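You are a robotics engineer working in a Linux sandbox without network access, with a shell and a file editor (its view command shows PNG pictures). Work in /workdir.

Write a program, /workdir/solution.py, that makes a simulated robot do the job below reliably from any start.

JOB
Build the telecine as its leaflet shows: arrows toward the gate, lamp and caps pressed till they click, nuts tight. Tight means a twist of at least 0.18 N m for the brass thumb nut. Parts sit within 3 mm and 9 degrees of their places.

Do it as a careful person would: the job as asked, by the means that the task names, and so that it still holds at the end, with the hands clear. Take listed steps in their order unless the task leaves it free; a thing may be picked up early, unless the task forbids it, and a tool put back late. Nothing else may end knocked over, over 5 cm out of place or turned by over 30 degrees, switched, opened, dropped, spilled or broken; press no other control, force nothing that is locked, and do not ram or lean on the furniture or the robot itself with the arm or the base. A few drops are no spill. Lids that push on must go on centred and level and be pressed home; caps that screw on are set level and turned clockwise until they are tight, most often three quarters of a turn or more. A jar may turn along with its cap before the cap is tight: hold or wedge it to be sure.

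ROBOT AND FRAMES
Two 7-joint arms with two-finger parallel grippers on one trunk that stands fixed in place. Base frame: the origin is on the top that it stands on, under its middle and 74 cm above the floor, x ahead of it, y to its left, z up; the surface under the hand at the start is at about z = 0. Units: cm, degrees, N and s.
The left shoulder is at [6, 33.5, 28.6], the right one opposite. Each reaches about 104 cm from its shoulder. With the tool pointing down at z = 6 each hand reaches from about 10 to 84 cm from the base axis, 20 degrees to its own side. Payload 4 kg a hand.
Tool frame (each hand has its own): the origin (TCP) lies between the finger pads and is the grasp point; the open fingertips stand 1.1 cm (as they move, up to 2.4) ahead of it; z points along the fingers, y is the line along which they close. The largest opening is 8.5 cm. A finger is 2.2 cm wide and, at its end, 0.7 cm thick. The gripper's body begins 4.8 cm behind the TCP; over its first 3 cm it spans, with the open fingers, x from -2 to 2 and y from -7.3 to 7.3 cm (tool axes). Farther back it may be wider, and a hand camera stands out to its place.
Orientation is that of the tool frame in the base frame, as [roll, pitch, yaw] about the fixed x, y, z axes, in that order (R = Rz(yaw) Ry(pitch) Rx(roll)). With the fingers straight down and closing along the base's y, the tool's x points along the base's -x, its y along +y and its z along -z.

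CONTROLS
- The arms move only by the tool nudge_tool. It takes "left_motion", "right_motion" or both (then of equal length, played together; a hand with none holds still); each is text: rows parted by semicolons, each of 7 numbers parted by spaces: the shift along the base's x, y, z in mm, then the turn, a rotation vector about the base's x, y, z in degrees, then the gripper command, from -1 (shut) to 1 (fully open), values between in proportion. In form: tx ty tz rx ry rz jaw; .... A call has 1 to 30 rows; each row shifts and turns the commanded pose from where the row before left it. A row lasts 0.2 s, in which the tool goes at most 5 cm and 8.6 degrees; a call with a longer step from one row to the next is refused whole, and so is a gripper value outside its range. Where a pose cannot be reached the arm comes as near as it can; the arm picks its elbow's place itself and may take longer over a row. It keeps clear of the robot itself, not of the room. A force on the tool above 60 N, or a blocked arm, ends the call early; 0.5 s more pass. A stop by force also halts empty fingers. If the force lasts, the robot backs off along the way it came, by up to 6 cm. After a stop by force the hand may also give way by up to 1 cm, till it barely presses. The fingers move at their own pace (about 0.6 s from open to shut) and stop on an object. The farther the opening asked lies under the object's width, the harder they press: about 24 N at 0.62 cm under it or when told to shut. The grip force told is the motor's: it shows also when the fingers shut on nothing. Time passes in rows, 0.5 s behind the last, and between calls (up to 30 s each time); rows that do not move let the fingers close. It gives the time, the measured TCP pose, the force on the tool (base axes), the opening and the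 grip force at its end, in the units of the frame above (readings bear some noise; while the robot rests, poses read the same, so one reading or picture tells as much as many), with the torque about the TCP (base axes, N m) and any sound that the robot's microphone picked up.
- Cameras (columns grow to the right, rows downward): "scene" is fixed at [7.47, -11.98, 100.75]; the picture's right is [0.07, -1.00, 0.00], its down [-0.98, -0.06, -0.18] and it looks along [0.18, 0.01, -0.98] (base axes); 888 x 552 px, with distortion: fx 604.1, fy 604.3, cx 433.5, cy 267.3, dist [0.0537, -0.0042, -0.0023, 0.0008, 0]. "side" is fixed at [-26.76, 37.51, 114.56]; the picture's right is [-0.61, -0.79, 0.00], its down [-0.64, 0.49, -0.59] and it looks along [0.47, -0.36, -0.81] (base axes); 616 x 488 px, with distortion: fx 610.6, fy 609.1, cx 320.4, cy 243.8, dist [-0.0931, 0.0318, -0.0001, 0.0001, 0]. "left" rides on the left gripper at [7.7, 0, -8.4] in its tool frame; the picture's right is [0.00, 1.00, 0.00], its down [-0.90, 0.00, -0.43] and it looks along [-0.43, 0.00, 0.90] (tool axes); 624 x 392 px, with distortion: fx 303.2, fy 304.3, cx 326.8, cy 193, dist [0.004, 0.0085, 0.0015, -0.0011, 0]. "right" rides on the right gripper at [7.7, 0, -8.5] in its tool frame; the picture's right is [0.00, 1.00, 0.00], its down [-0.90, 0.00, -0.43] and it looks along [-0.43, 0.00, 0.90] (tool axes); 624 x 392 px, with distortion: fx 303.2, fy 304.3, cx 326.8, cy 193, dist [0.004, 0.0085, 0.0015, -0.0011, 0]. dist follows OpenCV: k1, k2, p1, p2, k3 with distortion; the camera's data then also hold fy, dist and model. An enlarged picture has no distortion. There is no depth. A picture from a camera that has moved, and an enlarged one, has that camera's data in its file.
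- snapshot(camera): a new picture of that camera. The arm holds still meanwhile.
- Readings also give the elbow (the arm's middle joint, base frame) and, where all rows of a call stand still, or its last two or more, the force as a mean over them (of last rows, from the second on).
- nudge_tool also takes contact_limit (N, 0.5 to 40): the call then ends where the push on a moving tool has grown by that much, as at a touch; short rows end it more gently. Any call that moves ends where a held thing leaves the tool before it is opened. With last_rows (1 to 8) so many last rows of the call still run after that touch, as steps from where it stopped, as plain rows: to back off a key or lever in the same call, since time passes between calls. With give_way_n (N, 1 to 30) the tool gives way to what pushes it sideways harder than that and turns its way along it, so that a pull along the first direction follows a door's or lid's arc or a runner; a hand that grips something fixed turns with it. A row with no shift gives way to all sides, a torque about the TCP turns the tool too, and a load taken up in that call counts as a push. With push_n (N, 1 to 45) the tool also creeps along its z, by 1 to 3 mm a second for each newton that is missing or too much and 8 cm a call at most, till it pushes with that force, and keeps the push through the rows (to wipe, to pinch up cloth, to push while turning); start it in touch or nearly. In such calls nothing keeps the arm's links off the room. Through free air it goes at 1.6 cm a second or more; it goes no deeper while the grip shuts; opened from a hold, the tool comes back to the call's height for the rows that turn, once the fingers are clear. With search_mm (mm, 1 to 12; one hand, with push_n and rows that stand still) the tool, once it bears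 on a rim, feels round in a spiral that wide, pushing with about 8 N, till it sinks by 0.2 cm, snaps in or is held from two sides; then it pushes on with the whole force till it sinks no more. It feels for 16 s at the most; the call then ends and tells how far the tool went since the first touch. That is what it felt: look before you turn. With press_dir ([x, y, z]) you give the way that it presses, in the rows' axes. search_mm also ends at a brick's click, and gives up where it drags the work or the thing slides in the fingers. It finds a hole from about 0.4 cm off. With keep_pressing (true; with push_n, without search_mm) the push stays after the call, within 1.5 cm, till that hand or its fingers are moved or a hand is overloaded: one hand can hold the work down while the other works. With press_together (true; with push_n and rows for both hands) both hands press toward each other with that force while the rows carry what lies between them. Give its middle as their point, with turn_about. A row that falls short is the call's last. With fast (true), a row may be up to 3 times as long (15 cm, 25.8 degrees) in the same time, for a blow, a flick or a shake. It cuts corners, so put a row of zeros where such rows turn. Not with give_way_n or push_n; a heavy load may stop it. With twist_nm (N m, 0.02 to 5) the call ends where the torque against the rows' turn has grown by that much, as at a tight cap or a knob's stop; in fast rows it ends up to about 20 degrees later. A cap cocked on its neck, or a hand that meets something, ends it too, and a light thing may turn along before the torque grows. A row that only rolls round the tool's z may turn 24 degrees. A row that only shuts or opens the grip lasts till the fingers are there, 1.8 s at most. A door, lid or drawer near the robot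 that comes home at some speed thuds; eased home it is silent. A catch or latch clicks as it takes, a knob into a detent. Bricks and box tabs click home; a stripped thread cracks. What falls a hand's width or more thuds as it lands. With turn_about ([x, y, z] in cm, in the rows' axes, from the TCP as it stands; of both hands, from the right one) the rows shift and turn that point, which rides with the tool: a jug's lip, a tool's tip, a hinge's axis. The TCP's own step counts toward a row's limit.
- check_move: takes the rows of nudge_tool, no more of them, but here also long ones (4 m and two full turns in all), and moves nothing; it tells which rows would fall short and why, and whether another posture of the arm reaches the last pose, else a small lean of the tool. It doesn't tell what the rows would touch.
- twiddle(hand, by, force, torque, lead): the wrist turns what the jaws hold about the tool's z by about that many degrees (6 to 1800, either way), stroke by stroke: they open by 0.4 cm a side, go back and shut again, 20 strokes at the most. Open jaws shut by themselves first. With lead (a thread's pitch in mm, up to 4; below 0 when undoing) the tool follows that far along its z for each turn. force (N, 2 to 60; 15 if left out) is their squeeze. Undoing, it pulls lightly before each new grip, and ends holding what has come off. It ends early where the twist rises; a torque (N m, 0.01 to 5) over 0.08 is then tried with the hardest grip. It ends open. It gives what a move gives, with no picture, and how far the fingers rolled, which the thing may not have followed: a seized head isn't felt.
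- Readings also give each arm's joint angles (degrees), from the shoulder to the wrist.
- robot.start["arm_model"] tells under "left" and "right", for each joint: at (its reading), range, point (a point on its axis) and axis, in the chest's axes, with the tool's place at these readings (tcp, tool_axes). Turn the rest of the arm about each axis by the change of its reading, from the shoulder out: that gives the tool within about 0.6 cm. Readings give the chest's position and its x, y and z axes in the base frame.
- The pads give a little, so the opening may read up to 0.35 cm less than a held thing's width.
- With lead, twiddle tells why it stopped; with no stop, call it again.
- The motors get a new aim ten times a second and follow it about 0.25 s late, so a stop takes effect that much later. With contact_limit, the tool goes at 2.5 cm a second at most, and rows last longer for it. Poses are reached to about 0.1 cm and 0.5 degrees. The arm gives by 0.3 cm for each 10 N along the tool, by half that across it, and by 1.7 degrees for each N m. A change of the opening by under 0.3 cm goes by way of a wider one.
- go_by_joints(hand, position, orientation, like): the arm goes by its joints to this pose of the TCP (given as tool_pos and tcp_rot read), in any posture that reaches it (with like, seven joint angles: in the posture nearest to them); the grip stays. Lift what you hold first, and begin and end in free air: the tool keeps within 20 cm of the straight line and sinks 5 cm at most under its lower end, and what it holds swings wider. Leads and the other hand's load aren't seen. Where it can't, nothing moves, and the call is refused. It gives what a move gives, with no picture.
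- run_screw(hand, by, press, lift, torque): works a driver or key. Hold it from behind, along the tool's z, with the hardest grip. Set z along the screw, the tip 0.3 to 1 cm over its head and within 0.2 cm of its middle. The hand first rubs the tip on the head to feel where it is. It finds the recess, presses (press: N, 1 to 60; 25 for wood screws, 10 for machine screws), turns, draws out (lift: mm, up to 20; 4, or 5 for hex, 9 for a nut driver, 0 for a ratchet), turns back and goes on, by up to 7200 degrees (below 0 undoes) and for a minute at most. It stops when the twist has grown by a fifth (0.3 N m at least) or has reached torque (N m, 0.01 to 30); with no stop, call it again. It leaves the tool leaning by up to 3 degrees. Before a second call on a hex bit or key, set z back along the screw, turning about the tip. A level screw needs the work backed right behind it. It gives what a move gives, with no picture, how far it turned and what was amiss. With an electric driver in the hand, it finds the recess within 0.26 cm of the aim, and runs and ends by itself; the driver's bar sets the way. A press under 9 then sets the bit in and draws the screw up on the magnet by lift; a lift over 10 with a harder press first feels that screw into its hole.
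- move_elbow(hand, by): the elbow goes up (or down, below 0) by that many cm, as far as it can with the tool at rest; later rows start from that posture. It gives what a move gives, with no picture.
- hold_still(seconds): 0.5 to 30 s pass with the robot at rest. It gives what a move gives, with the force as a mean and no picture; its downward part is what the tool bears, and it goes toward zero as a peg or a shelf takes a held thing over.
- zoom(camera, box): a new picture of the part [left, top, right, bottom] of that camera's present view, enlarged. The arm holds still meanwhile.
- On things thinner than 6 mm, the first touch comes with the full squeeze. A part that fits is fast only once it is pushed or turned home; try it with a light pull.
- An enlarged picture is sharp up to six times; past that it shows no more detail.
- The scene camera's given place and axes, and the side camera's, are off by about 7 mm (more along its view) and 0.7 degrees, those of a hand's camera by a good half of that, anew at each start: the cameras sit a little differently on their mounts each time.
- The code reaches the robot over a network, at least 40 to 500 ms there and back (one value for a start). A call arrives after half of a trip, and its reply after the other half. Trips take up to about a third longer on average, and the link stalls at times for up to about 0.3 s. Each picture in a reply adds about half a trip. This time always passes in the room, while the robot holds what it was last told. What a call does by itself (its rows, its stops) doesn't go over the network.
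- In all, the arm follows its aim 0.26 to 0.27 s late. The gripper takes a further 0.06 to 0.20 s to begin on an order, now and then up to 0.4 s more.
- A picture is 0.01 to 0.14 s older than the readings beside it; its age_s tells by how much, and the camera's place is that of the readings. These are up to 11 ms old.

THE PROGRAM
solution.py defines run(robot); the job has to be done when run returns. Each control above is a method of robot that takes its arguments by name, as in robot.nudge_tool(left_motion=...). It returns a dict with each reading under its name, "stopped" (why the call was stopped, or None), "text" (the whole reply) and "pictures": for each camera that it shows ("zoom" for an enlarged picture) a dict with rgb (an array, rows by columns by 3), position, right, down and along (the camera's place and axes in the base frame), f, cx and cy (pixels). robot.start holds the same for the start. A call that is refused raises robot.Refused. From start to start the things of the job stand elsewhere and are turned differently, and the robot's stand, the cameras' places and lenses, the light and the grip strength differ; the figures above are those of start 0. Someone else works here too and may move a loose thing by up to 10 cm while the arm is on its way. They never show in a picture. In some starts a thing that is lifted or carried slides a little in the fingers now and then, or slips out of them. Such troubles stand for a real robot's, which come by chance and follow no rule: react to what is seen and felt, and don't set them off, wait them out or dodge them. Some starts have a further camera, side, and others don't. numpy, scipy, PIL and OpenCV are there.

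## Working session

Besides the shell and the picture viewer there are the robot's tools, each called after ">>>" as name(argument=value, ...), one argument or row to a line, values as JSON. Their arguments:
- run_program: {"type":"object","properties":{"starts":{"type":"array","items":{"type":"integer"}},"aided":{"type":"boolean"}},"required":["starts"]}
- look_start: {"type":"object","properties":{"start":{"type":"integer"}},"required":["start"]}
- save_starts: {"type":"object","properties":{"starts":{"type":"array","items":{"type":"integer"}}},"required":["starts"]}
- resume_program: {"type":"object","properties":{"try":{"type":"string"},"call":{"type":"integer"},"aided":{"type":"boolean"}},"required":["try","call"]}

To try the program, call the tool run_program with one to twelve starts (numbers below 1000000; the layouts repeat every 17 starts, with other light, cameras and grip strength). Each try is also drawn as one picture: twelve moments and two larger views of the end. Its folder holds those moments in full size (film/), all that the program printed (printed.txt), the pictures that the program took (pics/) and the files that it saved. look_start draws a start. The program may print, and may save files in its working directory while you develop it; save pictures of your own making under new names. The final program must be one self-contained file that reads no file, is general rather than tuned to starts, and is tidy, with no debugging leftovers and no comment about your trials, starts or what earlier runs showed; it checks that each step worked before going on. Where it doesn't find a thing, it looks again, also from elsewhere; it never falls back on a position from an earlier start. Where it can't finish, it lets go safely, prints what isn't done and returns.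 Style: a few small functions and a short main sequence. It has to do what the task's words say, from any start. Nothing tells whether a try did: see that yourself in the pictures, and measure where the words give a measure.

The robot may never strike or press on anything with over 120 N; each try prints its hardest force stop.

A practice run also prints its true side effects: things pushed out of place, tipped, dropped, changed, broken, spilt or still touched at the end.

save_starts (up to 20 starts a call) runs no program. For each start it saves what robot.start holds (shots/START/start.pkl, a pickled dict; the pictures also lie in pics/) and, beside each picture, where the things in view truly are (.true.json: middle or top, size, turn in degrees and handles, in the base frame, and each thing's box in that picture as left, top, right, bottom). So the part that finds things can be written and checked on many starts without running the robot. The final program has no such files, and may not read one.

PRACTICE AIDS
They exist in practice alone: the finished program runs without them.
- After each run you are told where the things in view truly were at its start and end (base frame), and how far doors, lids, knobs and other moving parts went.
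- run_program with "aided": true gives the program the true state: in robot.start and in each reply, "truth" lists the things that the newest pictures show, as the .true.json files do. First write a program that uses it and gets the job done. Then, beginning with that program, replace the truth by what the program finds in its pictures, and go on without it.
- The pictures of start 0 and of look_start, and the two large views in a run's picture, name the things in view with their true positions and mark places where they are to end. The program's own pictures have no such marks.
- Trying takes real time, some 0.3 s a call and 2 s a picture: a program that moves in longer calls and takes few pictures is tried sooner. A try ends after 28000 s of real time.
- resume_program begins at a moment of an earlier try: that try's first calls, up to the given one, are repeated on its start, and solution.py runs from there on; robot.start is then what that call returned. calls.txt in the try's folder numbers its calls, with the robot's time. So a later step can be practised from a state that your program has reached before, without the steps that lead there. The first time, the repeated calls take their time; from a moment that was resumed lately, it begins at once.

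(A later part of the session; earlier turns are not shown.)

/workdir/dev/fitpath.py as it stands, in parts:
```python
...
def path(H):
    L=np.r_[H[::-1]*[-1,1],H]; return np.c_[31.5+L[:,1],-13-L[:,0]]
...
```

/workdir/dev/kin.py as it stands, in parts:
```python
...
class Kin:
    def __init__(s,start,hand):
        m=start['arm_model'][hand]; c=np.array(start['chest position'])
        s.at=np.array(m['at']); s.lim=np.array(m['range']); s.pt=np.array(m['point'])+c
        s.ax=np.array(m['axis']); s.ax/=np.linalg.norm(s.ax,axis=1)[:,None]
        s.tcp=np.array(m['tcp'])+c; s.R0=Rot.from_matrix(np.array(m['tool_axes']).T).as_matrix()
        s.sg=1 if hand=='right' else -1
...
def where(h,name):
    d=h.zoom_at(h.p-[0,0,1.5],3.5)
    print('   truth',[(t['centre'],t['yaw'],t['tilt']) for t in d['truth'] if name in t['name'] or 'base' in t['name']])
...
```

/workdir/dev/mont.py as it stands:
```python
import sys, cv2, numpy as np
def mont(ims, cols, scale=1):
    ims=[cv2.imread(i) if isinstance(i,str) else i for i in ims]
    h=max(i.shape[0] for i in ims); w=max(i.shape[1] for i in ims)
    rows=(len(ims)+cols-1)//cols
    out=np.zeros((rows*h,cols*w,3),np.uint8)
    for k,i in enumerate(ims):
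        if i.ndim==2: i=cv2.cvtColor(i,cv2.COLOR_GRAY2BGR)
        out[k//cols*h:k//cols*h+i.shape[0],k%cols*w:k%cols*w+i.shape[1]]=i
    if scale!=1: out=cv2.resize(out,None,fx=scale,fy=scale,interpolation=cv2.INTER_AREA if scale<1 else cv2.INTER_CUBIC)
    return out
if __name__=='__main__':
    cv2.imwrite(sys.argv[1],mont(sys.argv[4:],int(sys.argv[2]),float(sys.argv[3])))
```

View /workdir/view/a.png

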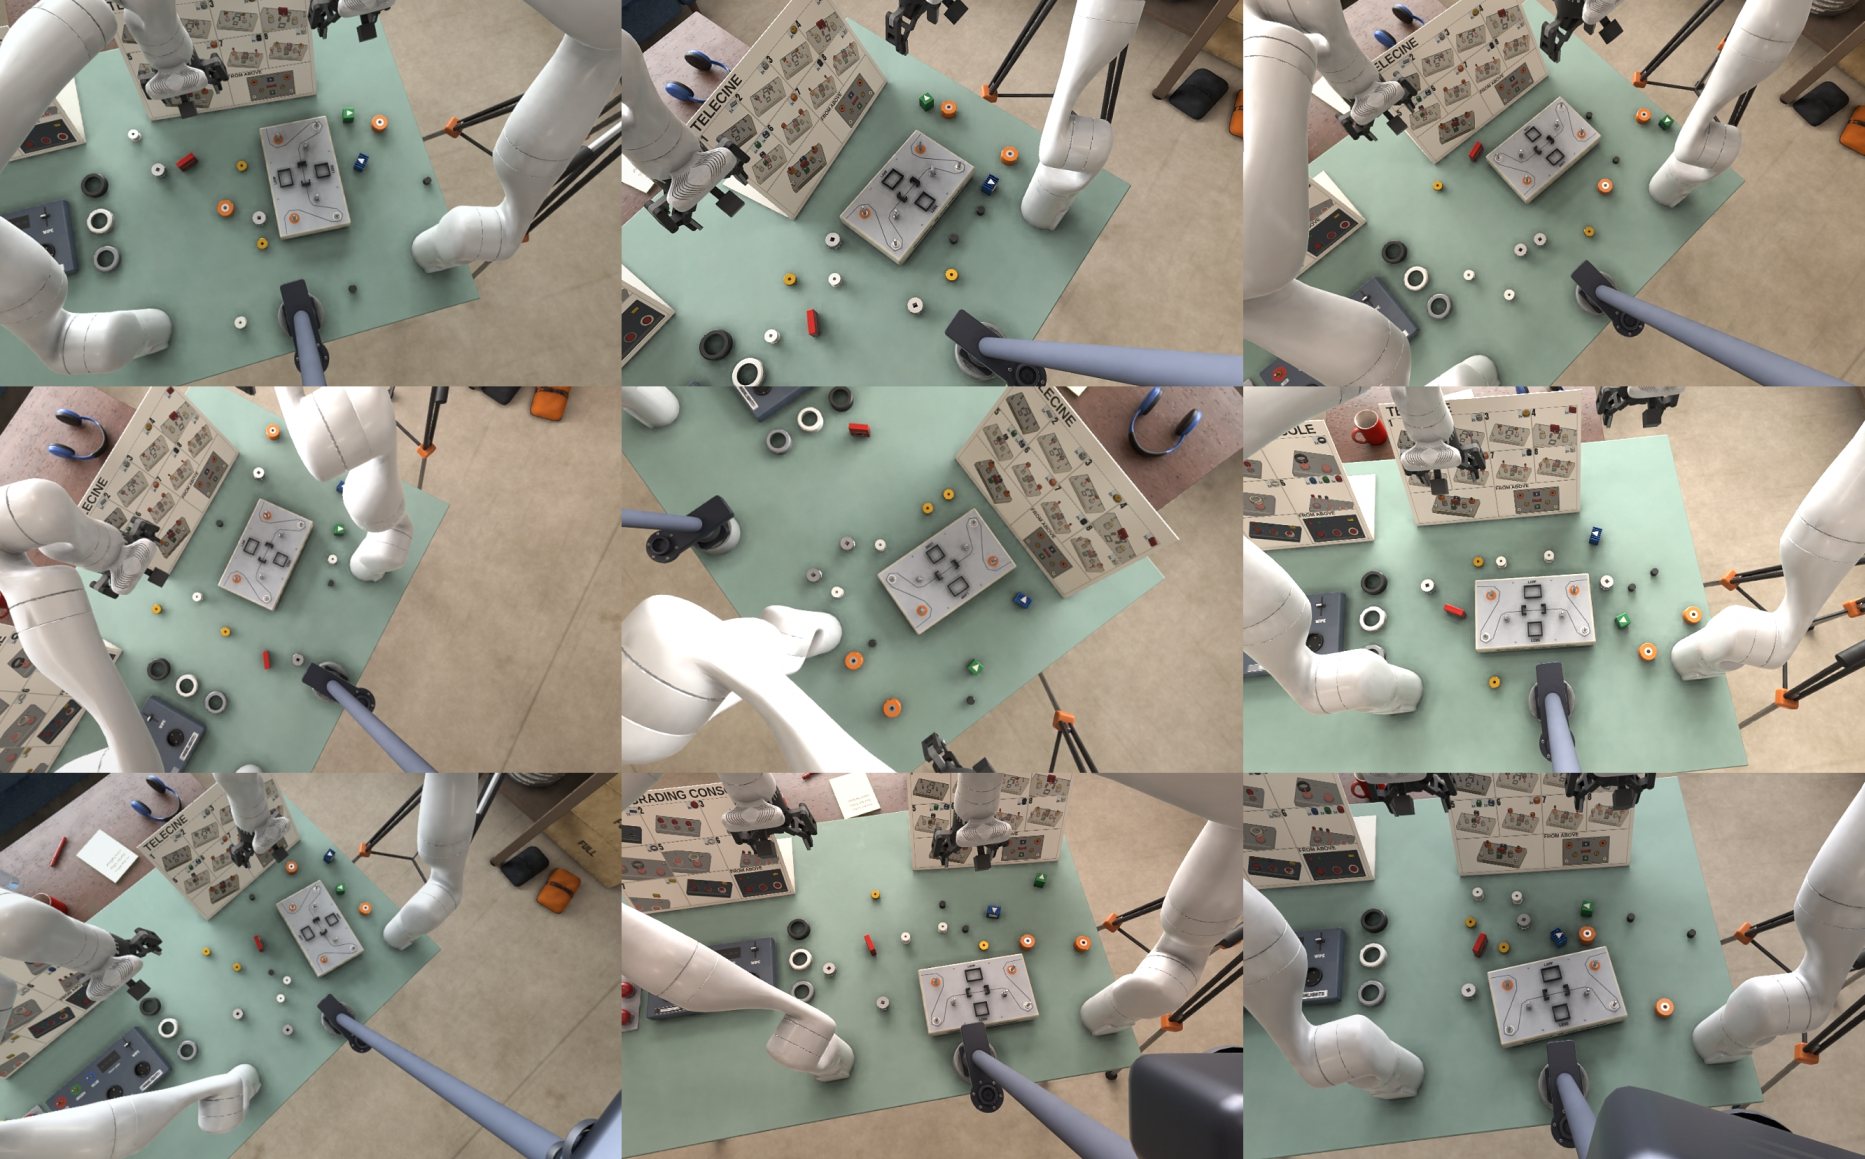

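View /workdir/view/b.png

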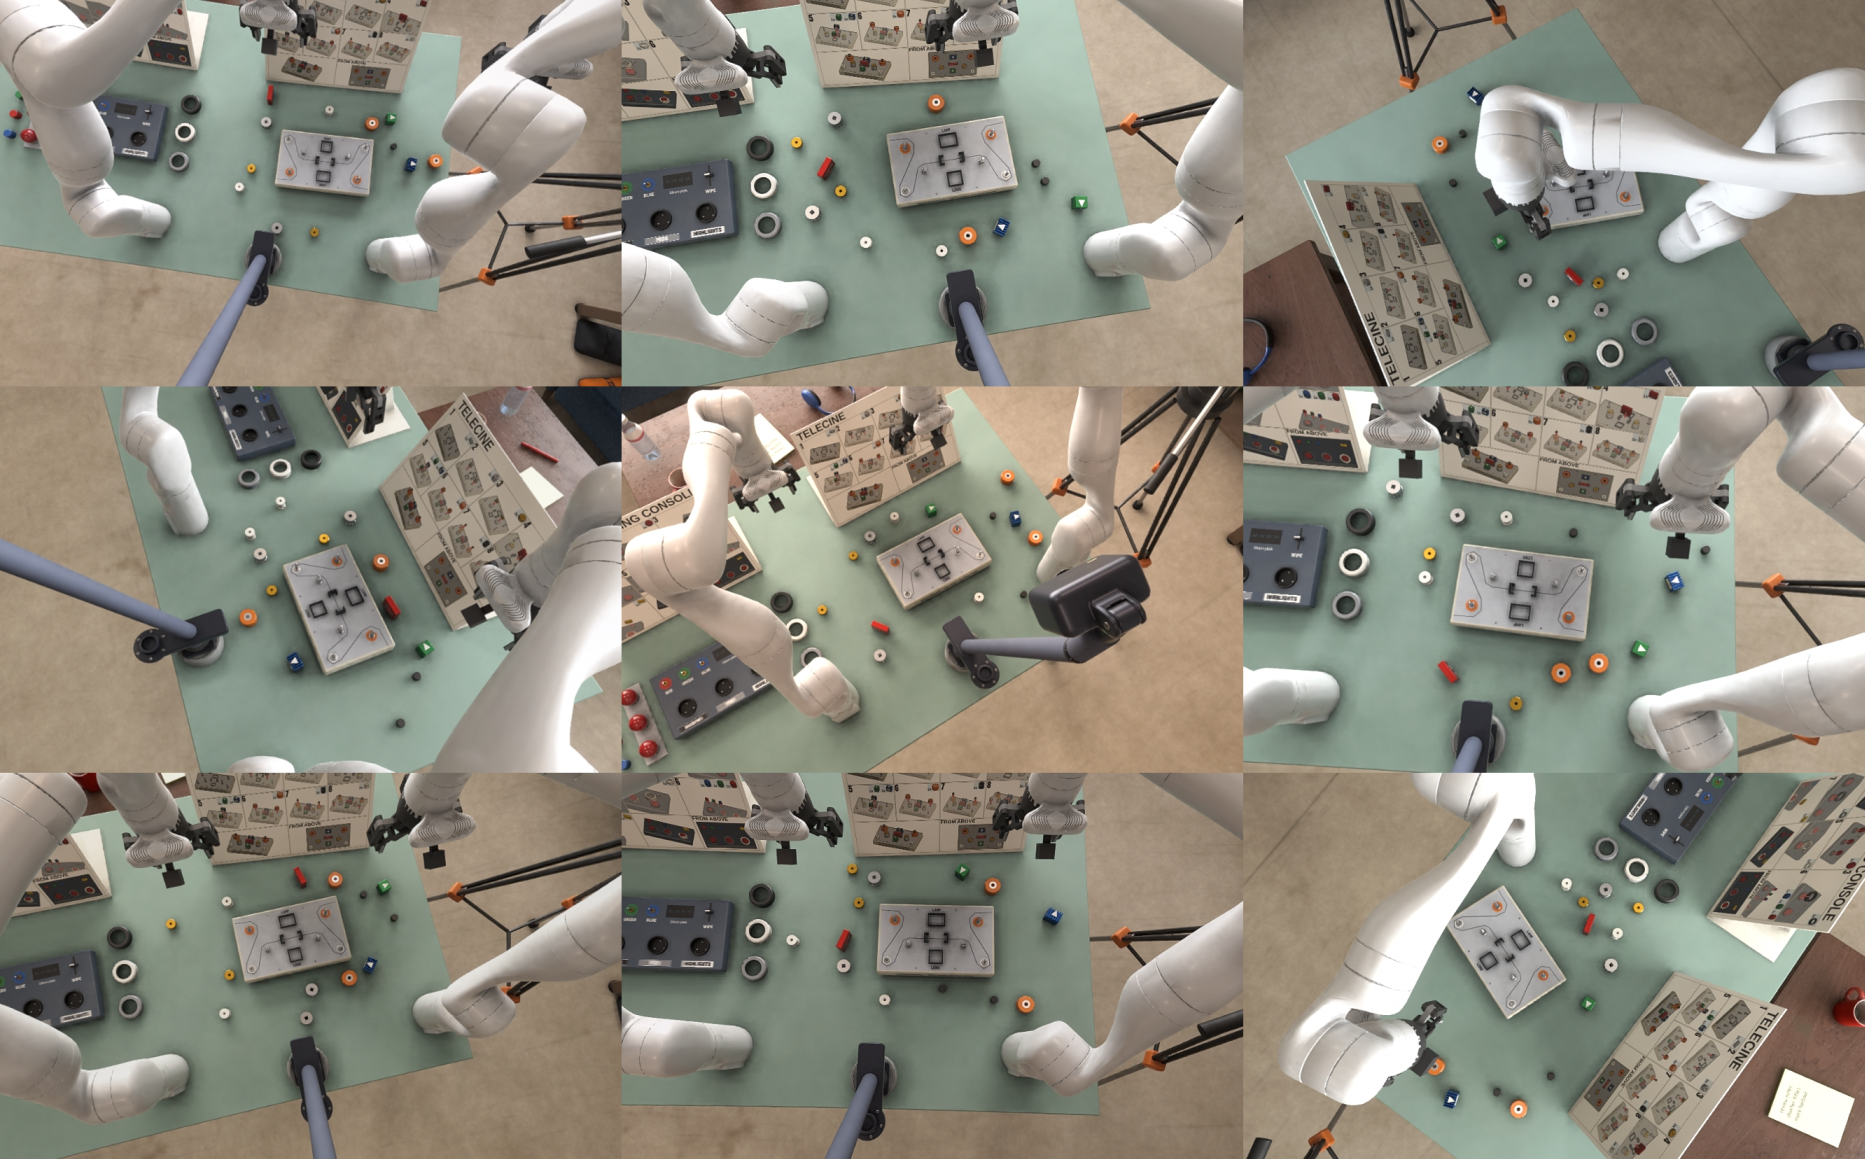

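```bash
cd /workdir && ls runs/004_start0/pics runs/006_start0/pics runs/007_start0/pics | grep -v json | tr '\n' ' '; python3 dev/mont.py view/a.png 5 0.62 $(ls runs/006_start0/pics/*zoom.png | head -25); python3 dev/mont.py view/b.png 5 0.62 $(ls runs/007_start0/pics/*zoom.png | head -25)
```

```text
runs/004_start0/pics: 000_left.png 000_right.png 000_scene.png 000_side.png 006_right.png 009_right.png 011_right.png 014_right.png 016_right.png 019_right.png 021_right.png 024_right.png 026_right.png 028_zoom.png 029_zoom.png 030_zoom.png 031_zoom.png 032_zoom.png 033_zoom.png 036_zoom.png 039_zoom.png 041_zoom.png 044_zoom.png 046_zoom.png 049_zoom.png 051_zoom.png 054_zoom.png 056_zoom.png 059_zoom.png 061_zoom.png 064_zoom.png 066_zoom.png 069_zoom.png 073_zoom.png 076_zoom.png 078_zoom.png 080_zoom.png 085_zoom.png 090_zoom.png  runs/006_start0/pics: 000_left.png 000_right.png 000_scene.png 000_side.png 006_zoom.png 010_zoom.png 013_zoom.png 015_zoom.png 018_zoom.png 020_zoom.png 023_zoom.png 025_zoom.png 028_zoom.png 031_zoom.png  runs/007_start0/pics: 000_left.png 000_right.png 000_scene.png 000_side.png 013_zoom.png 017_zoom.png 019_zoom.png 029_zoom.png 034_zoom.png 037_zoom.png 040_zoom.png 043_zoom.png 045_zoom.png 054_zoom.png 058_zoom.png 060_zoom.png 069_zoom.png 072_zoom.png 074_zoom.png 083_zoom.png 087_zoom.png 089_zoom.png 098_zoom.png 102_zoom.png 104_zoom.png 113_zoom.png 116_zoom.png 118_zoom.png 127_zoom.png 130_zoom.png 132_zoom.png 
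```

View /workdir/view/a.png

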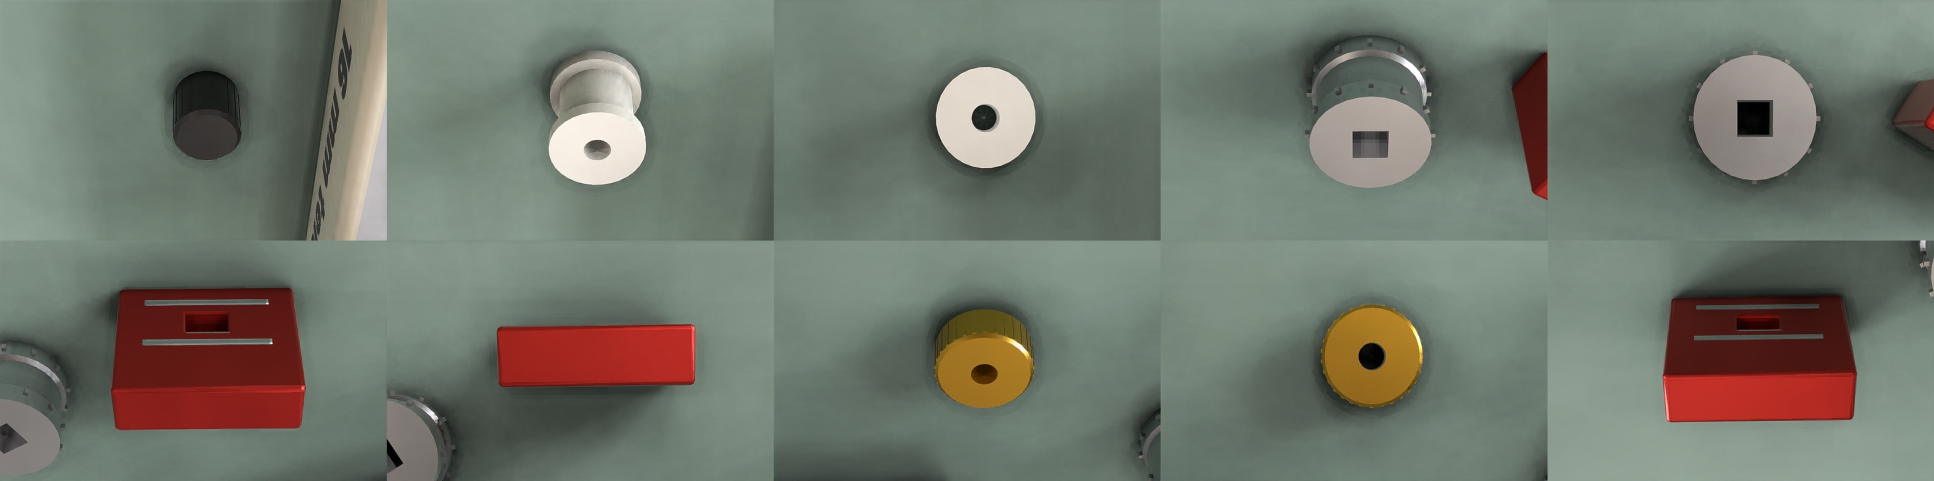

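View /workdir/view/b.png

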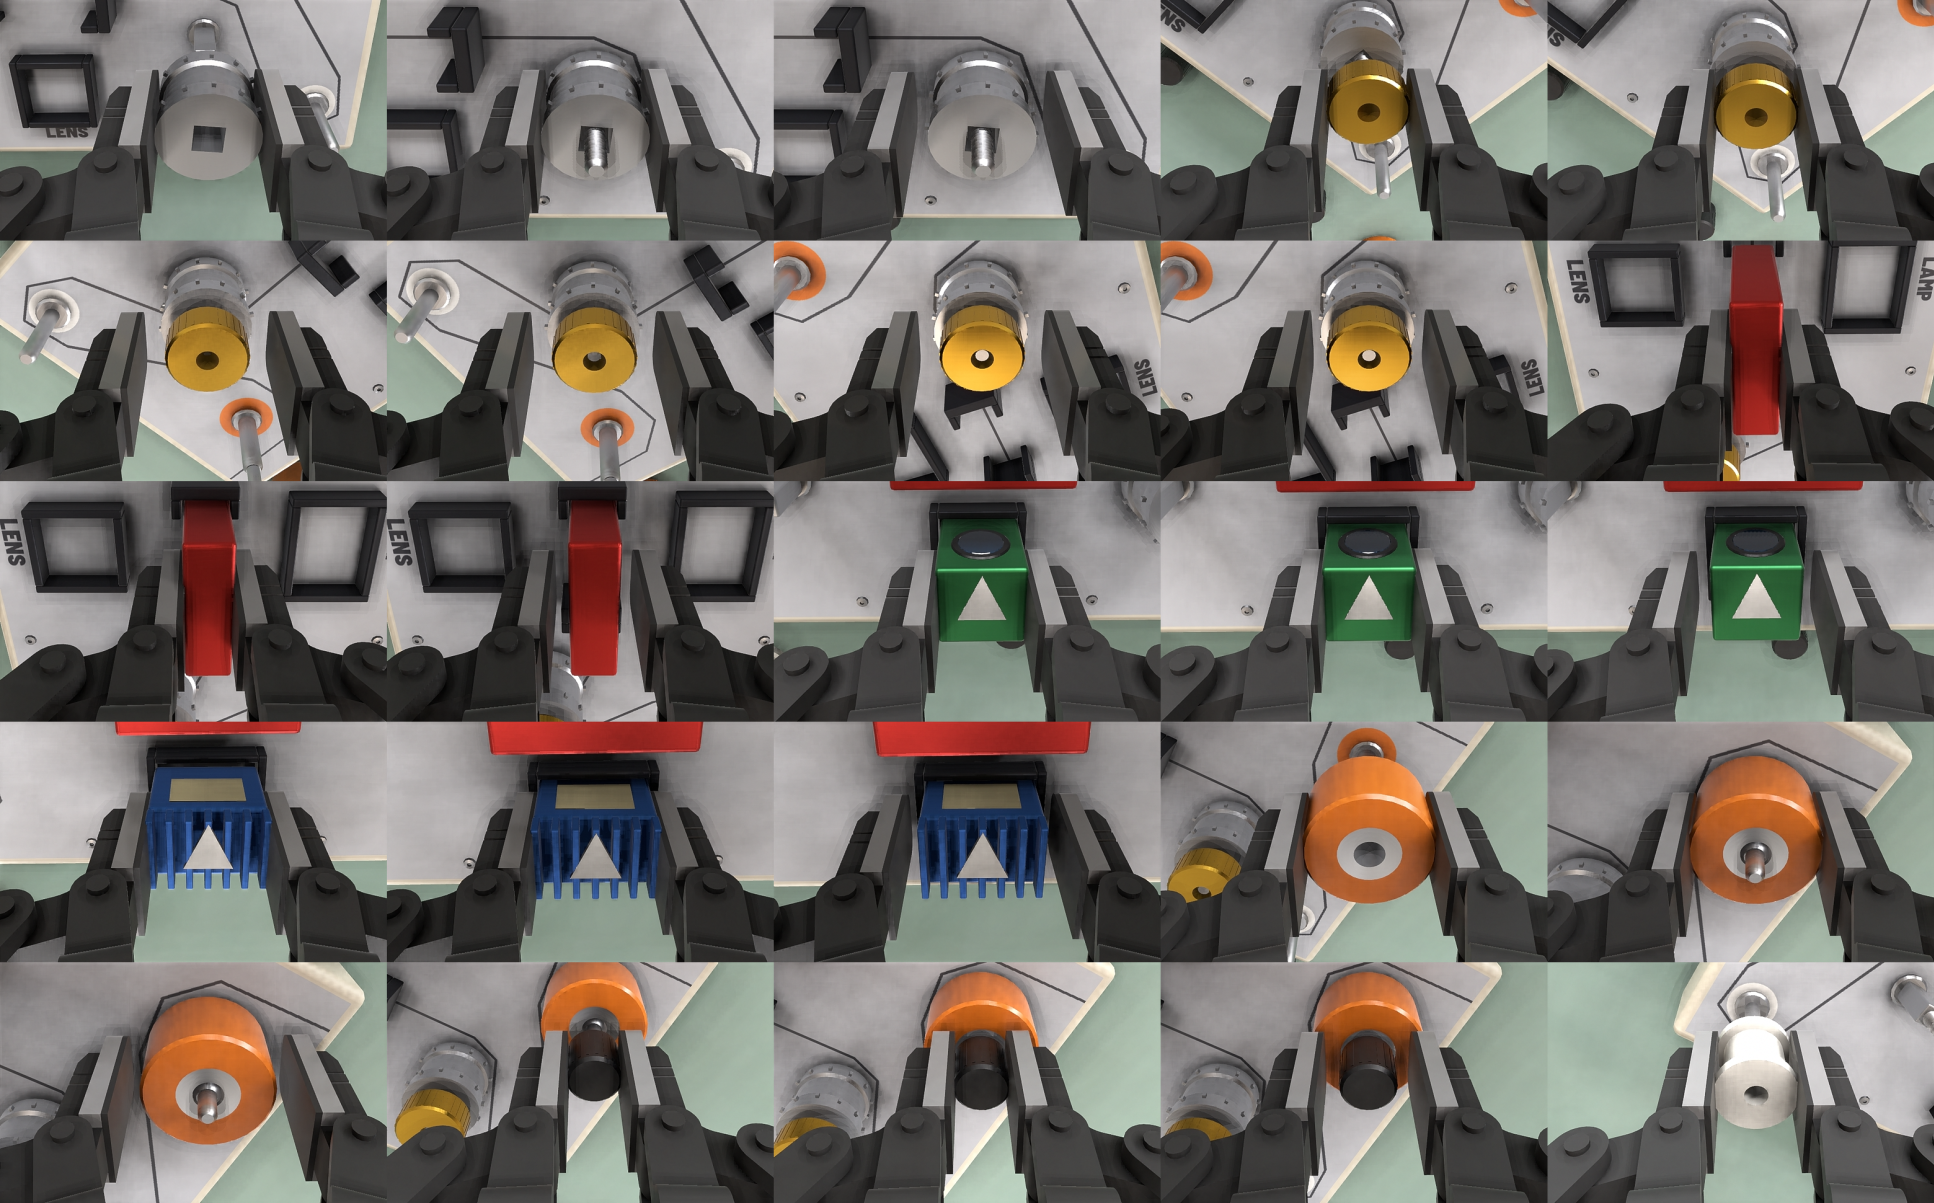

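```bash
mkdir -p /workdir/src && cd /workdir && cat > src/a_models.py <<'EOF'
"""Builds the telecine: finds its base and parts in pictures and seats the parts in the leaflet's order.

Lengths are in cm and angles in degrees; a pose is a 4 x 4 matrix in the robot's base frame.
"""
from dataclasses import dataclass
from itertools import product

import cv2
import numpy as np
from numpy.linalg import inv, norm
from scipy import ndimage
from scipy.optimize import least_squares
from scipy.spatial.transform import Rotation


class Setback(Exception):
    """A step did not work out."""


# ---------------------------------------------------------------- poses

X, Y, Z = range(3)


def shift(x=0.0, y=0.0, z=0.0):
    pose = np.eye(4)
    pose[:3, 3] = x, y, z
    return pose


def turn(axis, degrees):
    return nudged(np.eye(4), np.eye(6)[3 + axis] * degrees)


def placed(position, rotation):
    pose = shift(*position)
    pose[:3, :3] = rotation[:3, :3]
    return pose


def nudged(pose, change):
    """The pose shifted by change[:3] and turned about its origin by the rotation vector change[3:]."""
    return placed(pose[:3, 3] + change[:3], cv2.Rodrigues(np.radians(change[3:]))[0] @ pose[:3, :3])


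def change_between(start, end):
    """What nudged() needs to make the one pose into the other."""
    rotation = Rotation.from_matrix(end[:3, :3] @ start[:3, :3].T)
    return np.r_[end[:3, 3] - start[:3, 3], rotation.as_rotvec(degrees=True)]


def near(one, other, cm, degrees):
    change = change_between(one, other)
    return norm(change[:3]) < cm and norm(change[3:]) < degrees


def moved(pose, points):
    return np.asarray(points) @ pose[:3, :3].T + pose[:3, 3]


# ---------------------------------------------------------------- the telecine

def ring(radius):
    angles = np.radians(np.arange(0, 360, 10))
    return radius * np.c_[np.cos(angles), np.sin(angles)]


def rectangle(length, width):
    return np.array([(1, -1), (1, 1), (-1, 1), (-1, -1)]) * [length / 2, width / 2]


def edge(start, end, one_face, other_face, spacing=0.2, sharp=True):
    """Samples of a straight edge: rows of point, direction, the normals of its two faces, sharpness."""
    start, span = np.array(start), np.subtract(end, start)
    count = max(1, round(norm(span) / spacing))
    return [np.r_[start + span * (i + 0.5) / count, span / norm(span), one_face, other_face, sharp]
            for i in range(count)]


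def prism(face, wall, height, top_marks=(), bottom_marks=()):
    """The edges of an upright prism about its middle, with the outlines drawn on its ends."""
    rows = []
    outward = np.c_[(np.roll(face, -1, 0) - face)[:, ::-1] * [1, -1], np.zeros(len(face))]
    for z, marks in ((height / 2, top_marks), (-height / 2, bottom_marks)):
        for a, b, side in zip(face, np.roll(face, -1, 0), outward):
            rows += edge([*a, z], [*b, z], (0, 0, z), side)
        for mark in marks:
            for a, b in zip(mark, np.roll(mark, -1, 0)):
                rows += edge([*a, z], [*b, z], (0, 0, z), (0, 0, z), spacing=0.07)
    for corner, before, after in zip(wall, np.roll(outward, 1, 0), outward):
        rows += edge([*corner, -height / 2], [*corner, height / 2], before, after, sharp=len(wall) == 4)
    return np.array(rows)


def wheel(face, wall, height, *marks):
    return prism(ring(face), ring(wall), height, marks, marks)


def block(length, width, height, *marks):
    return prism(rectangle(length, width), rectangle(length, width), height, marks)


@dataclass(eq=False)
class Kind:
    """A kind of part. Its frame has the origin in its middle, z up and its arrow along y."""
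    name: str
    colour: str
    size: tuple
    edges: np.ndarray
    seats: list             # x, y, z and yaw of the seated part in the frame of the telecine's base
    depth: float            # how far it sinks from the top of its post or socket till it rests
    tip: float              # height of the fingertips over its foot
    symmetry: int = 15      # the least turn after which it fits again
    grips: range = range(0, 360, 15)    # the directions in which the fingers may close on it
    round: bool = True
    reversible: bool = True
    fastening: str = ''


ARROW = np.array([(0, 1.07), (-0.69, -0.4), (0.69, -0.4)])
LEAFLET = [
    Kind('steel sprocket', 'pale', (3.0, 3.0, 2.4), wheel(1.5, 1.4, 2.4, rectangle(0.88, 0.88)),
         [(-6.3, -1.8, 5.7, 0), (6.3, -1.8, 5.7, 0)], 3.6, 0.4, symmetry=90, grips=range(15, 360, 30)),
    Kind('brass thumb nut', 'brass', (2.5, 2.5, 1.4), wheel(1.15, 1.25, 1.4, ring(0.34)),
         [(-6.3, -1.8, 7.6, 0), (6.3, -1.8, 7.6, 0)], 0.6, 0.35, fastening='screw'),
    Kind('red film gate', 'red', (1.4, 4.6, 4.0), block(1.4, 4.6, 4.0), [(0, 0, 6.2, 90)], 1.6, 1.9,
         symmetry=180, grips=range(0, 360, 90), round=False, reversible=False),
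    Kind('green lens block', 'green', (2.6, 2.6, 3.2), block(2.6, 2.6, 3.2, ARROW), [(0, -4.4, 5.8, 0)], 0.8, 1.2,
         symmetry=360, grips=range(0, 360, 90), round=False, reversible=False),
    Kind('blue lamp block', 'blue', (3.4, 2.4, 3.2), block(3.4, 2.4, 3.2, ARROW), [(0, 4.4, 5.8, 180)], 0.8, 1.2,
         symmetry=360, grips=range(0, 360, 90), round=False, reversible=False, fastening='click'),
    Kind('orange cleaning roller', 'orange', (3.7, 3.7, 2.4), wheel(1.8, 1.85, 2.4, ring(0.9), ring(0.44)),
         [(-9.7, 4.2, 5.7, 0), (9.7, 4.2, 5.7, 0)], 3.25, 0.5),
    Kind('black roller cap', 'black', (1.7, 1.7, 1.6), wheel(0.78, 0.85, 1.6),
         [(-9.7, 4.2, 7.9, 0), (9.7, 4.2, 7.9, 0)], 0.65, 0.4, reversible=False, fastening='click'),
    Kind('white guide roller', 'pale', (2.4, 2.4, 2.4), wheel(1.2, 0.95, 2.4, ring(0.34)),
         [(-11.2, -5.4, 5.7, 0), (11.2, -5.4, 5.7, 0)], 2.8, 0.2),
]

DECK = (27.0, 16.5, 4.2)
HALF_PATH = np.array([(6.3, 0), (7.6, -0.6), (9.5, -5.8), (11, -6.8), (12.4, -6), (12.2, -4), (8, 2.8),
                      (7.7, 5), (9, 6.4), (13.1, 6.6)])
PATH_CORNERS = np.c_[np.r_[HALF_PATH[::-1] * [-1, 1], HALF_PATH], np.full(20, DECK[Z])]
FILM_PATH = np.concatenate([edge(a, b, (0, 0, 1), (0, 0, 1))[1:-1] for a, b in zip(PATH_CORNERS, PATH_CORNERS[1:])])
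ORANGE_DISC = (9.7, 4.2)    # printed on the deck on both sides of its middle


EOF
cat > src/b_vision.py <<'EOF'
# ---------------------------------------------------------------- pictures

TABLE_COLOUR = np.float32([125, 152, 138])
HUES = {'red': (-20, 13), 'orange': (15, 36), 'brass': (36, 70), 'green': (105, 165), 'blue': (190, 250)}
STANDING = (1, 1, 0, 0, 0, 10)      # how freely a fit may shift and turn a thing that rests on something level
FIXED = (0, 0, 0, 0, 0, 0)


class View:
    """A picture with its camera; fix corrects the camera's given pose."""

    def __init__(self, picture, fix):
        axes = Rotation.from_matrix(np.transpose([picture[key] for key in ('right', 'down', 'along')]))
        self.pose = placed(picture['position'], axes.as_matrix()) @ fix
        self.rgb = cv2.GaussianBlur(np.float32(picture['rgb']), (0, 0), 0.7)
        self.focal = np.array([picture['f'], picture.get('fy', picture['f'])])
        self.middle = np.array([picture['cx'], picture['cy']]) - 0.5
        self.dist = np.array(picture.get('dist', [0] * 5), float)
        self.size = np.array(self.rgb.shape[1::-1])

    def pixels(self, points, fix=np.eye(4)):
        x, y, z = moved(inv(self.pose @ fix), points).T
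        x, y = np.clip([x, y] / np.maximum(z, 0.1), -1.5, 1.5)
        (k1, k2, p1, p2, _), r = self.dist, x * x + y * y
        gain = 1 + k1 * r + k2 * r * r + 2 * (p1 * y + p2 * x)
        return np.stack([x * gain + p2 * r, y * gain + p1 * r], -1) * self.focal + self.middle

    def point(self, pixel, height):
        """The point at that height which the pixel shows."""
        flat = cv2.undistortPoints(np.reshape((pixel - self.middle) / self.focal, (1, 1, 2)), np.eye(3), self.dist)
        ray = self.pose[:3, :3] @ np.r_[flat.ravel(), 1]
        return self.pose[:3, 3] + ray * (height - self.pose[Z, 3]) / min(ray[Z], -0.01)

    def scale(self, points):
        """Pixels per cm at the points."""
        return self.focal[0] / np.maximum(moved(inv(self.pose), points)[..., Z], 1)

    def shows(self, pixels):
        return np.all((pixels >= 0) & (pixels <= self.size - 1), -1)

    def outline(self, edges, pose, fix=np.eye(4)):
        """The edge samples that face the camera: their points, pixels and normals in the picture."""
        sight = moved(inv(pose), self.pose[:3, 3]) - edges[:, :3]
        one, other = (np.sum(sight * edges[:, i:i + 3], 1) > 0 for i in (6, 9))
        edges = edges[np.where(edges[:, 12], one | other, one ^ other)]
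        pixels = self.pixels(moved(pose, edges[:, :3]), fix)
        along = self.pixels(moved(pose, edges[:, :3] + 0.01 * edges[:, 3:6]), fix) - pixels
        normals = along[:, ::-1] * [1, -1] / (norm(along, axis=1, keepdims=True) + 1e-9)
        shown = self.shows(pixels)
        return edges[shown, :3], pixels[shown], normals[shown]


def sampled(image, pixels):
    return ndimage.map_coordinates(image, [pixels[..., 1], pixels[..., 0]], order=1, mode='nearest')


def edge_field(rgb):
    """Squared colour gradients as complex numbers, whose angle is twice that of the edge's normal."""
    shades = np.log(cv2.GaussianBlur(rgb, (0, 0), 0.9) + 25)
    return np.sum((np.gradient(shades, axis=1) + 1j * np.gradient(shades, axis=0)) ** 2, -1)


def edge_response(view, strips, normals):
    across = np.real(sampled(edge_field(view.rgb), strips) * (normals @ [1, -1j])[:, None] ** 2)
    return np.sqrt(across.clip(0)) / 0.012


def line_response(view, strips, _):
    shades = ndimage.gaussian_filter1d(np.log(sampled(view.rgb.mean(-1), strips) + 1), 3)
    before, after = np.roll(shades, 22, 1), np.roll(shades, -22, 1)
    return ((before + after) / 2 - shades) * (np.minimum(before, after) - shades > abs(before - after)) / 0.07


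def traced(view, edges, pose, fix, reach, response):
    """Looks across each edge sample for its mark in the picture; gives points, found pixels and normals per cm."""
    points, pixels, normals = view.outline(edges, pose, fix)
    scale = view.scale(moved(pose, points))[:, None]
    steps = np.arange(-reach - 0.25, reach + 0.25, 0.01)
    strips = pixels[:, None] + (normals * scale)[:, None] * steps[:, None]
    strength = response(view, strips, normals)
    peaks = (strength > 1) & (strength == ndimage.maximum_filter1d(strength, 5)) & (abs(steps) <= reach)
    merit = peaks * strength.clip(0) ** 0.25 * (1 - 0.5 * abs(steps) / reach)
    rows = np.flatnonzero(merit.any(1))
    best = merit[rows].argmax(1)
    a, b, c = (strength[rows, best + i] for i in (-1, 0, 1))
    offsets = steps[best] + 0.005 * (c - a) / (2 * b - a - c + 1e-9)
    return points[rows], pixels[rows] + (normals * scale)[rows] * offsets[:, None], (normals / scale)[rows]


def fitted(views, edges, pose, reaches, response, freedom=STANDING, camera_freedom=FIXED):
    """Fits an outline to pictures of one camera; gives its pose, the camera's fix and the samples that agree."""
    spread = np.r_[freedom, camera_freedom]
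    basis = np.diag(spread)[:, spread > 0]

    def state(values):
        change = basis @ values
        return nudged(pose, change[:6]), nudged(np.eye(4), change[6:])

    def misses(values):
        thing, fix = state(values)
        return np.concatenate([np.sum((view.pixels(moved(thing, points), fix) - pixels) * normals, 1)
                               for view, (points, pixels, normals) in zip(views, marks)])

    def residuals(values):
        miss = misses(values)
        return np.r_[miss / np.hypot(1, 3 * miss / reach) / 0.04, values]

    values = np.zeros(basis.shape[1])
    for reach in reaches:
        marks = [traced(view, edges, *state(values), reach, response) for view in views]
        values = least_squares(residuals, values, method='lm', ftol=1e-4).x
    return *state(values), np.sum(abs(misses(values)) < 0.05)


def fit_deck(views, deck, reach=1.0, **freedoms):
    """Fits the film path printed on the deck; gives the deck's pose, the camera's fix and the share of it found."""
    deck, fix, count = fitted(views, FILM_PATH, deck, np.geomspace(reach, 0.12, 6), line_response, **freedoms)
    return deck, fix, count / len(FILM_PATH) / len(views)


def matches(view, kind, poses, reach):
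    """Slides each pose level by up to reach to where its outline suits the picture; gives the best ones first."""
    shrink = 14 / view.scale(poses[0][:3, 3])
    field = edge_field(cv2.resize(view.rgb, None, fx=shrink, fy=shrink, interpolation=cv2.INTER_AREA))
    half = int(14 * reach)
    field = np.pad(field / (abs(field) + 0.04 ** 2), (half, half + 1)).astype(np.complex64)
    windows = np.lib.stride_tricks.sliding_window_view(field, (2 * half + 1,) * 2)
    found = []
    for pose in poses:
        _, pixels, normals = view.outline(kind.edges, pose)
        columns, rows = ((pixels + 0.5) * shrink).astype(int).T
        scores = np.tensordot(np.complex64(normals @ [1, -1j]) ** 2, windows[rows, columns], 1).real
        offset = np.subtract(np.unravel_index(scores.argmax(), scores.shape)[::-1], half) / shrink
        middle = view.point(view.pixels(pose[:3, 3]) + offset, pose[Z, 3])
        found.append((scores.max() / (len(rows) + 20), placed(middle, pose)))
    return [pose for _, pose in sorted(found, key=lambda match: -match[0])]


def fit_part(view, kind, poses, reach, freedom=STANDING):
    """The share of the part's outline that the picture shows at its best pose near those given, and that pose."""
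    fits = []
    for guess in matches(view, kind, poses, reach)[:4]:
        pose, _, count = fitted([view], kind.edges, guess, (0.2, 0.12, 0.08), edge_response, freedom)
        fits.append((count / (len(view.outline(kind.edges, pose)[0]) + 5), pose))
    return max(fits, key=lambda fit: fit[0])


def colour_masks(view):
    """Which pixels show the bare table, and which each colour of part."""
    def greenness(rgb):
        return cv2.GaussianBlur(np.log(rgb + 3) @ np.float32([-0.5, 1, -0.5]), (0, 0), 1)

    green = greenness(view.rgb)
    likely = (green > max(0.04, np.percentile(green, 80))) & (green < 0.25) & (view.rgb[..., 1] > 60)
    rgb = view.rgb * TABLE_COLOUR / np.median(view.rgb[likely], 0) if likely.mean() > 0.03 else view.rgb
    hue, saturation, value = cv2.split(cv2.cvtColor(rgb / 255, cv2.COLOR_RGB2HSV))
    vivid = saturation > 0.36
    table = ~vivid & (greenness(rgb) > 0.085) & (abs(hue - 145) < 45) & (value > 0.17)
    masks = {colour: vivid & ((hue - low) % 360 < high - low) for colour, (low, high) in HUES.items()}
    return table, dict(masks, black=~vivid & ~table & (value < 0.37), pale=~vivid & ~table & (value >= 0.37))


def patches(view, mask, table, height):
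    """The patches of a mask: middle at that height, width, length and the share of table around each."""
    labels, _ = ndimage.label(ndimage.binary_opening(mask, np.ones((3, 3))))
    for label, box in enumerate(ndimage.find_objects(labels), 1):
        corner = np.array([box[1].start, box[0].start])
        middle, sides, _ = cv2.minAreaRect(np.argwhere(labels[box] == label)[:, ::-1] + corner)
        point = view.point(np.array(middle), height)
        scale = view.scale(point)
        if view.shows(np.array([corner - 1, (box[1].stop, box[0].stop)])).all() and scale > 3:
            box = tuple(slice(max(0, part.start - int(scale) - 2), part.stop + int(scale) + 2) for part in box)
            around = abs(ndimage.distance_transform_edt(labels[box] != label) / scale - 0.8) < 0.25
            yield point, (min(sides) + 1) / scale, (max(sides) + 1) / scale, table[box][around].mean()


def deck_guesses(view):
    """Poses of the deck that would explain a pair of orange patches."""
    table, masks = colour_masks(view)
    discs = [point[:2] for point, _, length, bare in patches(view, ndimage.binary_dilation(masks['orange']), table, DECK[Z])
             if 1.5 < length < 6 and bare < 0.4]
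    for a, b in product(discs, discs):
        if abs(norm(b - a) - 2 * ORANGE_DISC[X]) < 1.5:
            yield shift(*(a + b) / 2) @ turn(Z, np.degrees(np.arctan2(*(b - a)[::-1]))) @ shift(y=-ORANGE_DISC[Y])


EOF
cat > dev/common.py <<'EOF'
import sys,json,glob,pickle,time,os,cv2,numpy as np
sys.path.insert(0,'/workdir/dev')
np.set_printoptions(suppress=True,precision=2,linewidth=200)
for _f in sorted(glob.glob('/workdir/src/[a-y]_*.py')): exec(compile(open(_f).read(),_f,'exec'))
from mont import mont
def load(f):
    d=json.load(open(f[:-4]+'.json')); d['rgb']=cv2.imread(f)[:,:,::-1].copy(); return d
def truth(n):
    T={}
    for f in glob.glob(f'/workdir/shots/{n}/pics/*.true.json'):
        for t in json.load(open(f))['things']:
            if 'centre' in t: T[t['name'],tuple(t['centre'])]=t
    return list(T.values())
def yaw_of(T): return np.degrees(np.arctan2(T[1,0],T[0,0]))
KIND={k.name:k for k in LEAFLET}
def K(s): return next(k for k in LEAFLET if s in k.name)
def draw(view,edges,pose,im=None,col=(255,0,255),text=None):
    im=np.ascontiguousarray(view.rgb[:,:,::-1]).astype(np.uint8) if im is None else im
    for p in view.outline(edges,pose)[1]: cv2.circle(im,tuple(int(v) for v in p*16),16,col,-1,cv2.LINE_AA,4)
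    if text: cv2.putText(im,text,(5,25),0,.8,(0,255,255),2)
    return im
EOF
cat > dev/t_deck.py <<'EOF'
exec(open('/workdir/dev/common.py').read())
for n in sorted(int(x) for x in os.listdir('shots')):
    v=View(load(f'shots/{n}/pics/000_scene.png'),np.eye(4)); b=[t for t in truth(n) if t['name']=='telecine base']
    t0=time.time(); out=[]
    for g in deck_guesses(v):
        d,_,s=fit_deck([v],g); out.append((round(float(s),2),d[:2,3].round(1).tolist(),round(float(yaw_of(d)))))
    print(n,b and (b[0]['centre'][:2],b[0].get('yaw')),sorted(out)[::-1][:3],len(out),round(time.time()-t0,1))
EOF
python3 dev/t_deck.py
```

```text
0 ([31.5, -13.0], -90.0) [(0.91, [31.9, -13.5], -90), (0.04, [39.8, -13.4], 90)] 2 0.3
1 ([30.5, -9.0], -4.0) [(0.82, [31.4, -9.3], -3), (0.14, [31.9, -0.7], 177), (0.06, [66.7, -6.2], 45)] 6 0.8
2 ([31.0, -17.5], -90.0) [(0.71, [30.3, -17.5], -90), (0.1, [45.3, -5.9], 165), (0.07, [63.6, -10.7], 129)] 14 1.7
3 ([36.1, -16.6], 89.0) [(0.44, [36.7, -16.8], 89), (0.21, [27.4, -16.7], -91), (0.08, [61.5, -18.2], 92)] 10 0.9
4 ([31.7, -21.8], -86.0) [(0.69, [30.4, -22.9], -86), (0.08, [59.8, -21.3], 81), (0.05, [38.8, -22.2], 97)] 8 1.1
5 ([37.3, -38.8], 178.0) [(0.67, [36.7, -39.6], 179), (0.06, [62.8, -36.0], 87), (0.06, [59.5, -43.8], -117)] 8 0.9
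6 ([20.2, 1.9], -92.0) [(0.9, [20.0, 2.5], -92), (0.09, [52.6, 4.9], 90), (0.06, [45.1, 6.2], -86)] 8 1.3
7 ([24.4, -15.3], -13.0) [(0.1, [26.9, -5.8], 167), (0.05, [24.7, -14.4], -8)] 2 0.3
8 ([15.9, -3.8], -90.0) [(0.66, [16.6, -4.2], -90), (0.05, [61.0, -19.8], 87), (0.04, [52.4, -19.5], -93)] 4 0.6
9 ([18.8, -0.6], -83.0) [(0.97, [19.2, -1.5], -83), (0.09, [27.7, -0.6], 96), (0.08, [59.6, -6.0], 85)] 10 1.5
10 ([29.8, -13.0], 92.0) [(0.51, [29.8, -13.1], 91), (0.2, [20.6, -13.3], -89), (0.06, [62.9, -9.8], 94)] 8 1.1
11 ([31.5, -3.0], -90.0) [(0.59, [30.3, -3.1], -90), (0.12, [44.6, 11.2], -180), (0.08, [51.8, 7.5], -98)] 12 1.7
12 ([19.2, -55.5], -21.0) [(0.51, [18.7, -55.8], -21), (0.22, [22.0, -47.2], 159), (0.19, [66.9, -49.5], -13)] 16 2.1
13 ([31.5, -3.0], -90.0) [(0.51, [32.6, -2.6], -90), (0.06, [54.9, 1.1], -82), (0.05, [65.4, 7.7], 89)] 8 0.8
14 ([25.5, -6.4], -92.0) [(0.51, [23.0, -6.1], -92), (0.05, [31.9, -6.0], 94), (0.04, [54.7, -5.8], 82)] 6 0.6
15 ([29.1, -6.1], 87.0) [(0.96, [29.1, -5.2], 87), (0.21, [20.2, -4.7], -93), (0.07, [51.3, -9.9], -97)] 8 0.8
16 ([31.5, -3.0], -90.0) [(0.56, [31.1, -3.3], -90), (0.06, [61.8, -6.8], 80), (0.06, [38.7, -64.2], 90)] 12 1.1
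17 ([31.5, -13.0], -90.0) [(0.82, [30.5, -12.6], -90), (0.07, [53.0, -9.9], -89), (0.06, [61.5, -9.7], 93)] 4 0.4
18 ([30.5, -9.0], -4.0) [(0.84, [31.0, -10.1], -4), (0.11, [31.5, -1.3], 176), (0.04, [66.2, -8.4], 49)] 4 0.4
19 ([31.0, -17.5], -90.0) [(0.4, [32.3, -18.3], -90), (0.11, [47.0, -11.5], 6), (0.09, [47.4, -6.9], 164)] 10 0.9
20 ([36.1, -16.6], 89.0) [(0.45, [34.9, -15.4], 89), (0.2, [25.7, -15.3], -91), (0.07, [58.9, -16.5], 91)] 8 0.8
21 ([31.7, -21.8], -86.0) [(0.79, [31.6, -21.3], -86), (0.08, [61.7, -20.3], 93), (0.05, [61.3, -27.9], 93)] 6 0.5
22 ([37.3, -38.8], 178.0) [(0.5, [35.9, -38.5], 179), (0.13, [52.4, -42.8], -90), (0.06, [54.0, -34.5], -94)] 6 0.6
23 ([20.2, 1.9], -92.0) [(0.46, [19.5, 2.9], -92), (0.06, [28.0, 2.3], 84), (0.05, [45.5, 14.4], -91)] 6 0.6
24 ([24.4, -15.4], -13.0) [(0.65, [24.2, -15.5], -13), (0.18, [26.1, -7.1], 167), (0.05, [58.5, -16.2], 92)] 4 0.4
25 ([15.9, -3.8], -90.0) [(0.52, [15.5, -4.0], -90), (0.08, [63.5, -12.9], 80), (0.06, [68.1, -10.5], 111)] 6 0.6
26 ([18.8, -0.6], -83.0) [(0.57, [19.0, -1.8], -83), (0.1, [61.0, 0.9], 81), (0.06, [53.1, 2.1], -94)] 6 0.6
28 ([31.5, -3.0], -90.0) [(0.87, [31.2, -3.3], -90), (0.05, [39.1, -3.3], 90)] 2 0.2
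29 ([19.2, -55.5], -21.0) [(0.96, [19.4, -57.7], -21), (0.16, [52.8, -62.8], -93), (0.13, [22.5, -49.7], 159)] 14 1.4
30 ([31.5, -3.0], -90.0) [(0.58, [30.6, -3.0], -90), (0.06, [62.3, 6.1], 84), (0.06, [53.0, -1.2], -87)] 8 0.7
31 ([25.5, -6.4], -92.0) [(0.53, [26.0, -6.8], -92), (0.11, [57.5, -5.7], 78), (0.07, [34.5, -6.7], 92)] 8 0.8
32 ([29.1, -6.1], 87.0) [(0.77, [29.0, -6.1], 87), (0.07, [59.3, -4.0], 81), (0.07, [20.6, -5.9], -91)] 8 0.7
33 ([31.5, -3.0], -90.0) [(0.48, [32.9, -3.1], -89), (0.07, [62.5, -11.8], 83), (0.05, [64.6, -5.5], 79)] 8 0.7
34 ([31.5, -13.0], -90.0) [(0.9, [32.6, -13.9], -90), (0.13, [41.1, -13.9], 90), (0.06, [68.3, -7.4], 126)] 8 0.8
35 ([30.5, -9.0], -4.0) [(0.43, [29.7, -9.8], -4), (0.06, [60.4, 4.7], 84), (0.06, [56.9, -0.7], -129)] 8 0.7
36 ([31.0, -17.5], -90.0) [(0.88, [31.0, -17.7], -91), (0.13, [59.2, -22.6], 96), (0.08, [45.4, -11.5], 7)] 12 1.3
37 ([36.1, -16.6], 89.0) [(0.69, [35.7, -16.4], 89), (0.21, [26.6, -16.2], -91), (0.07, [60.9, -10.1], 89)] 8 0.8
```

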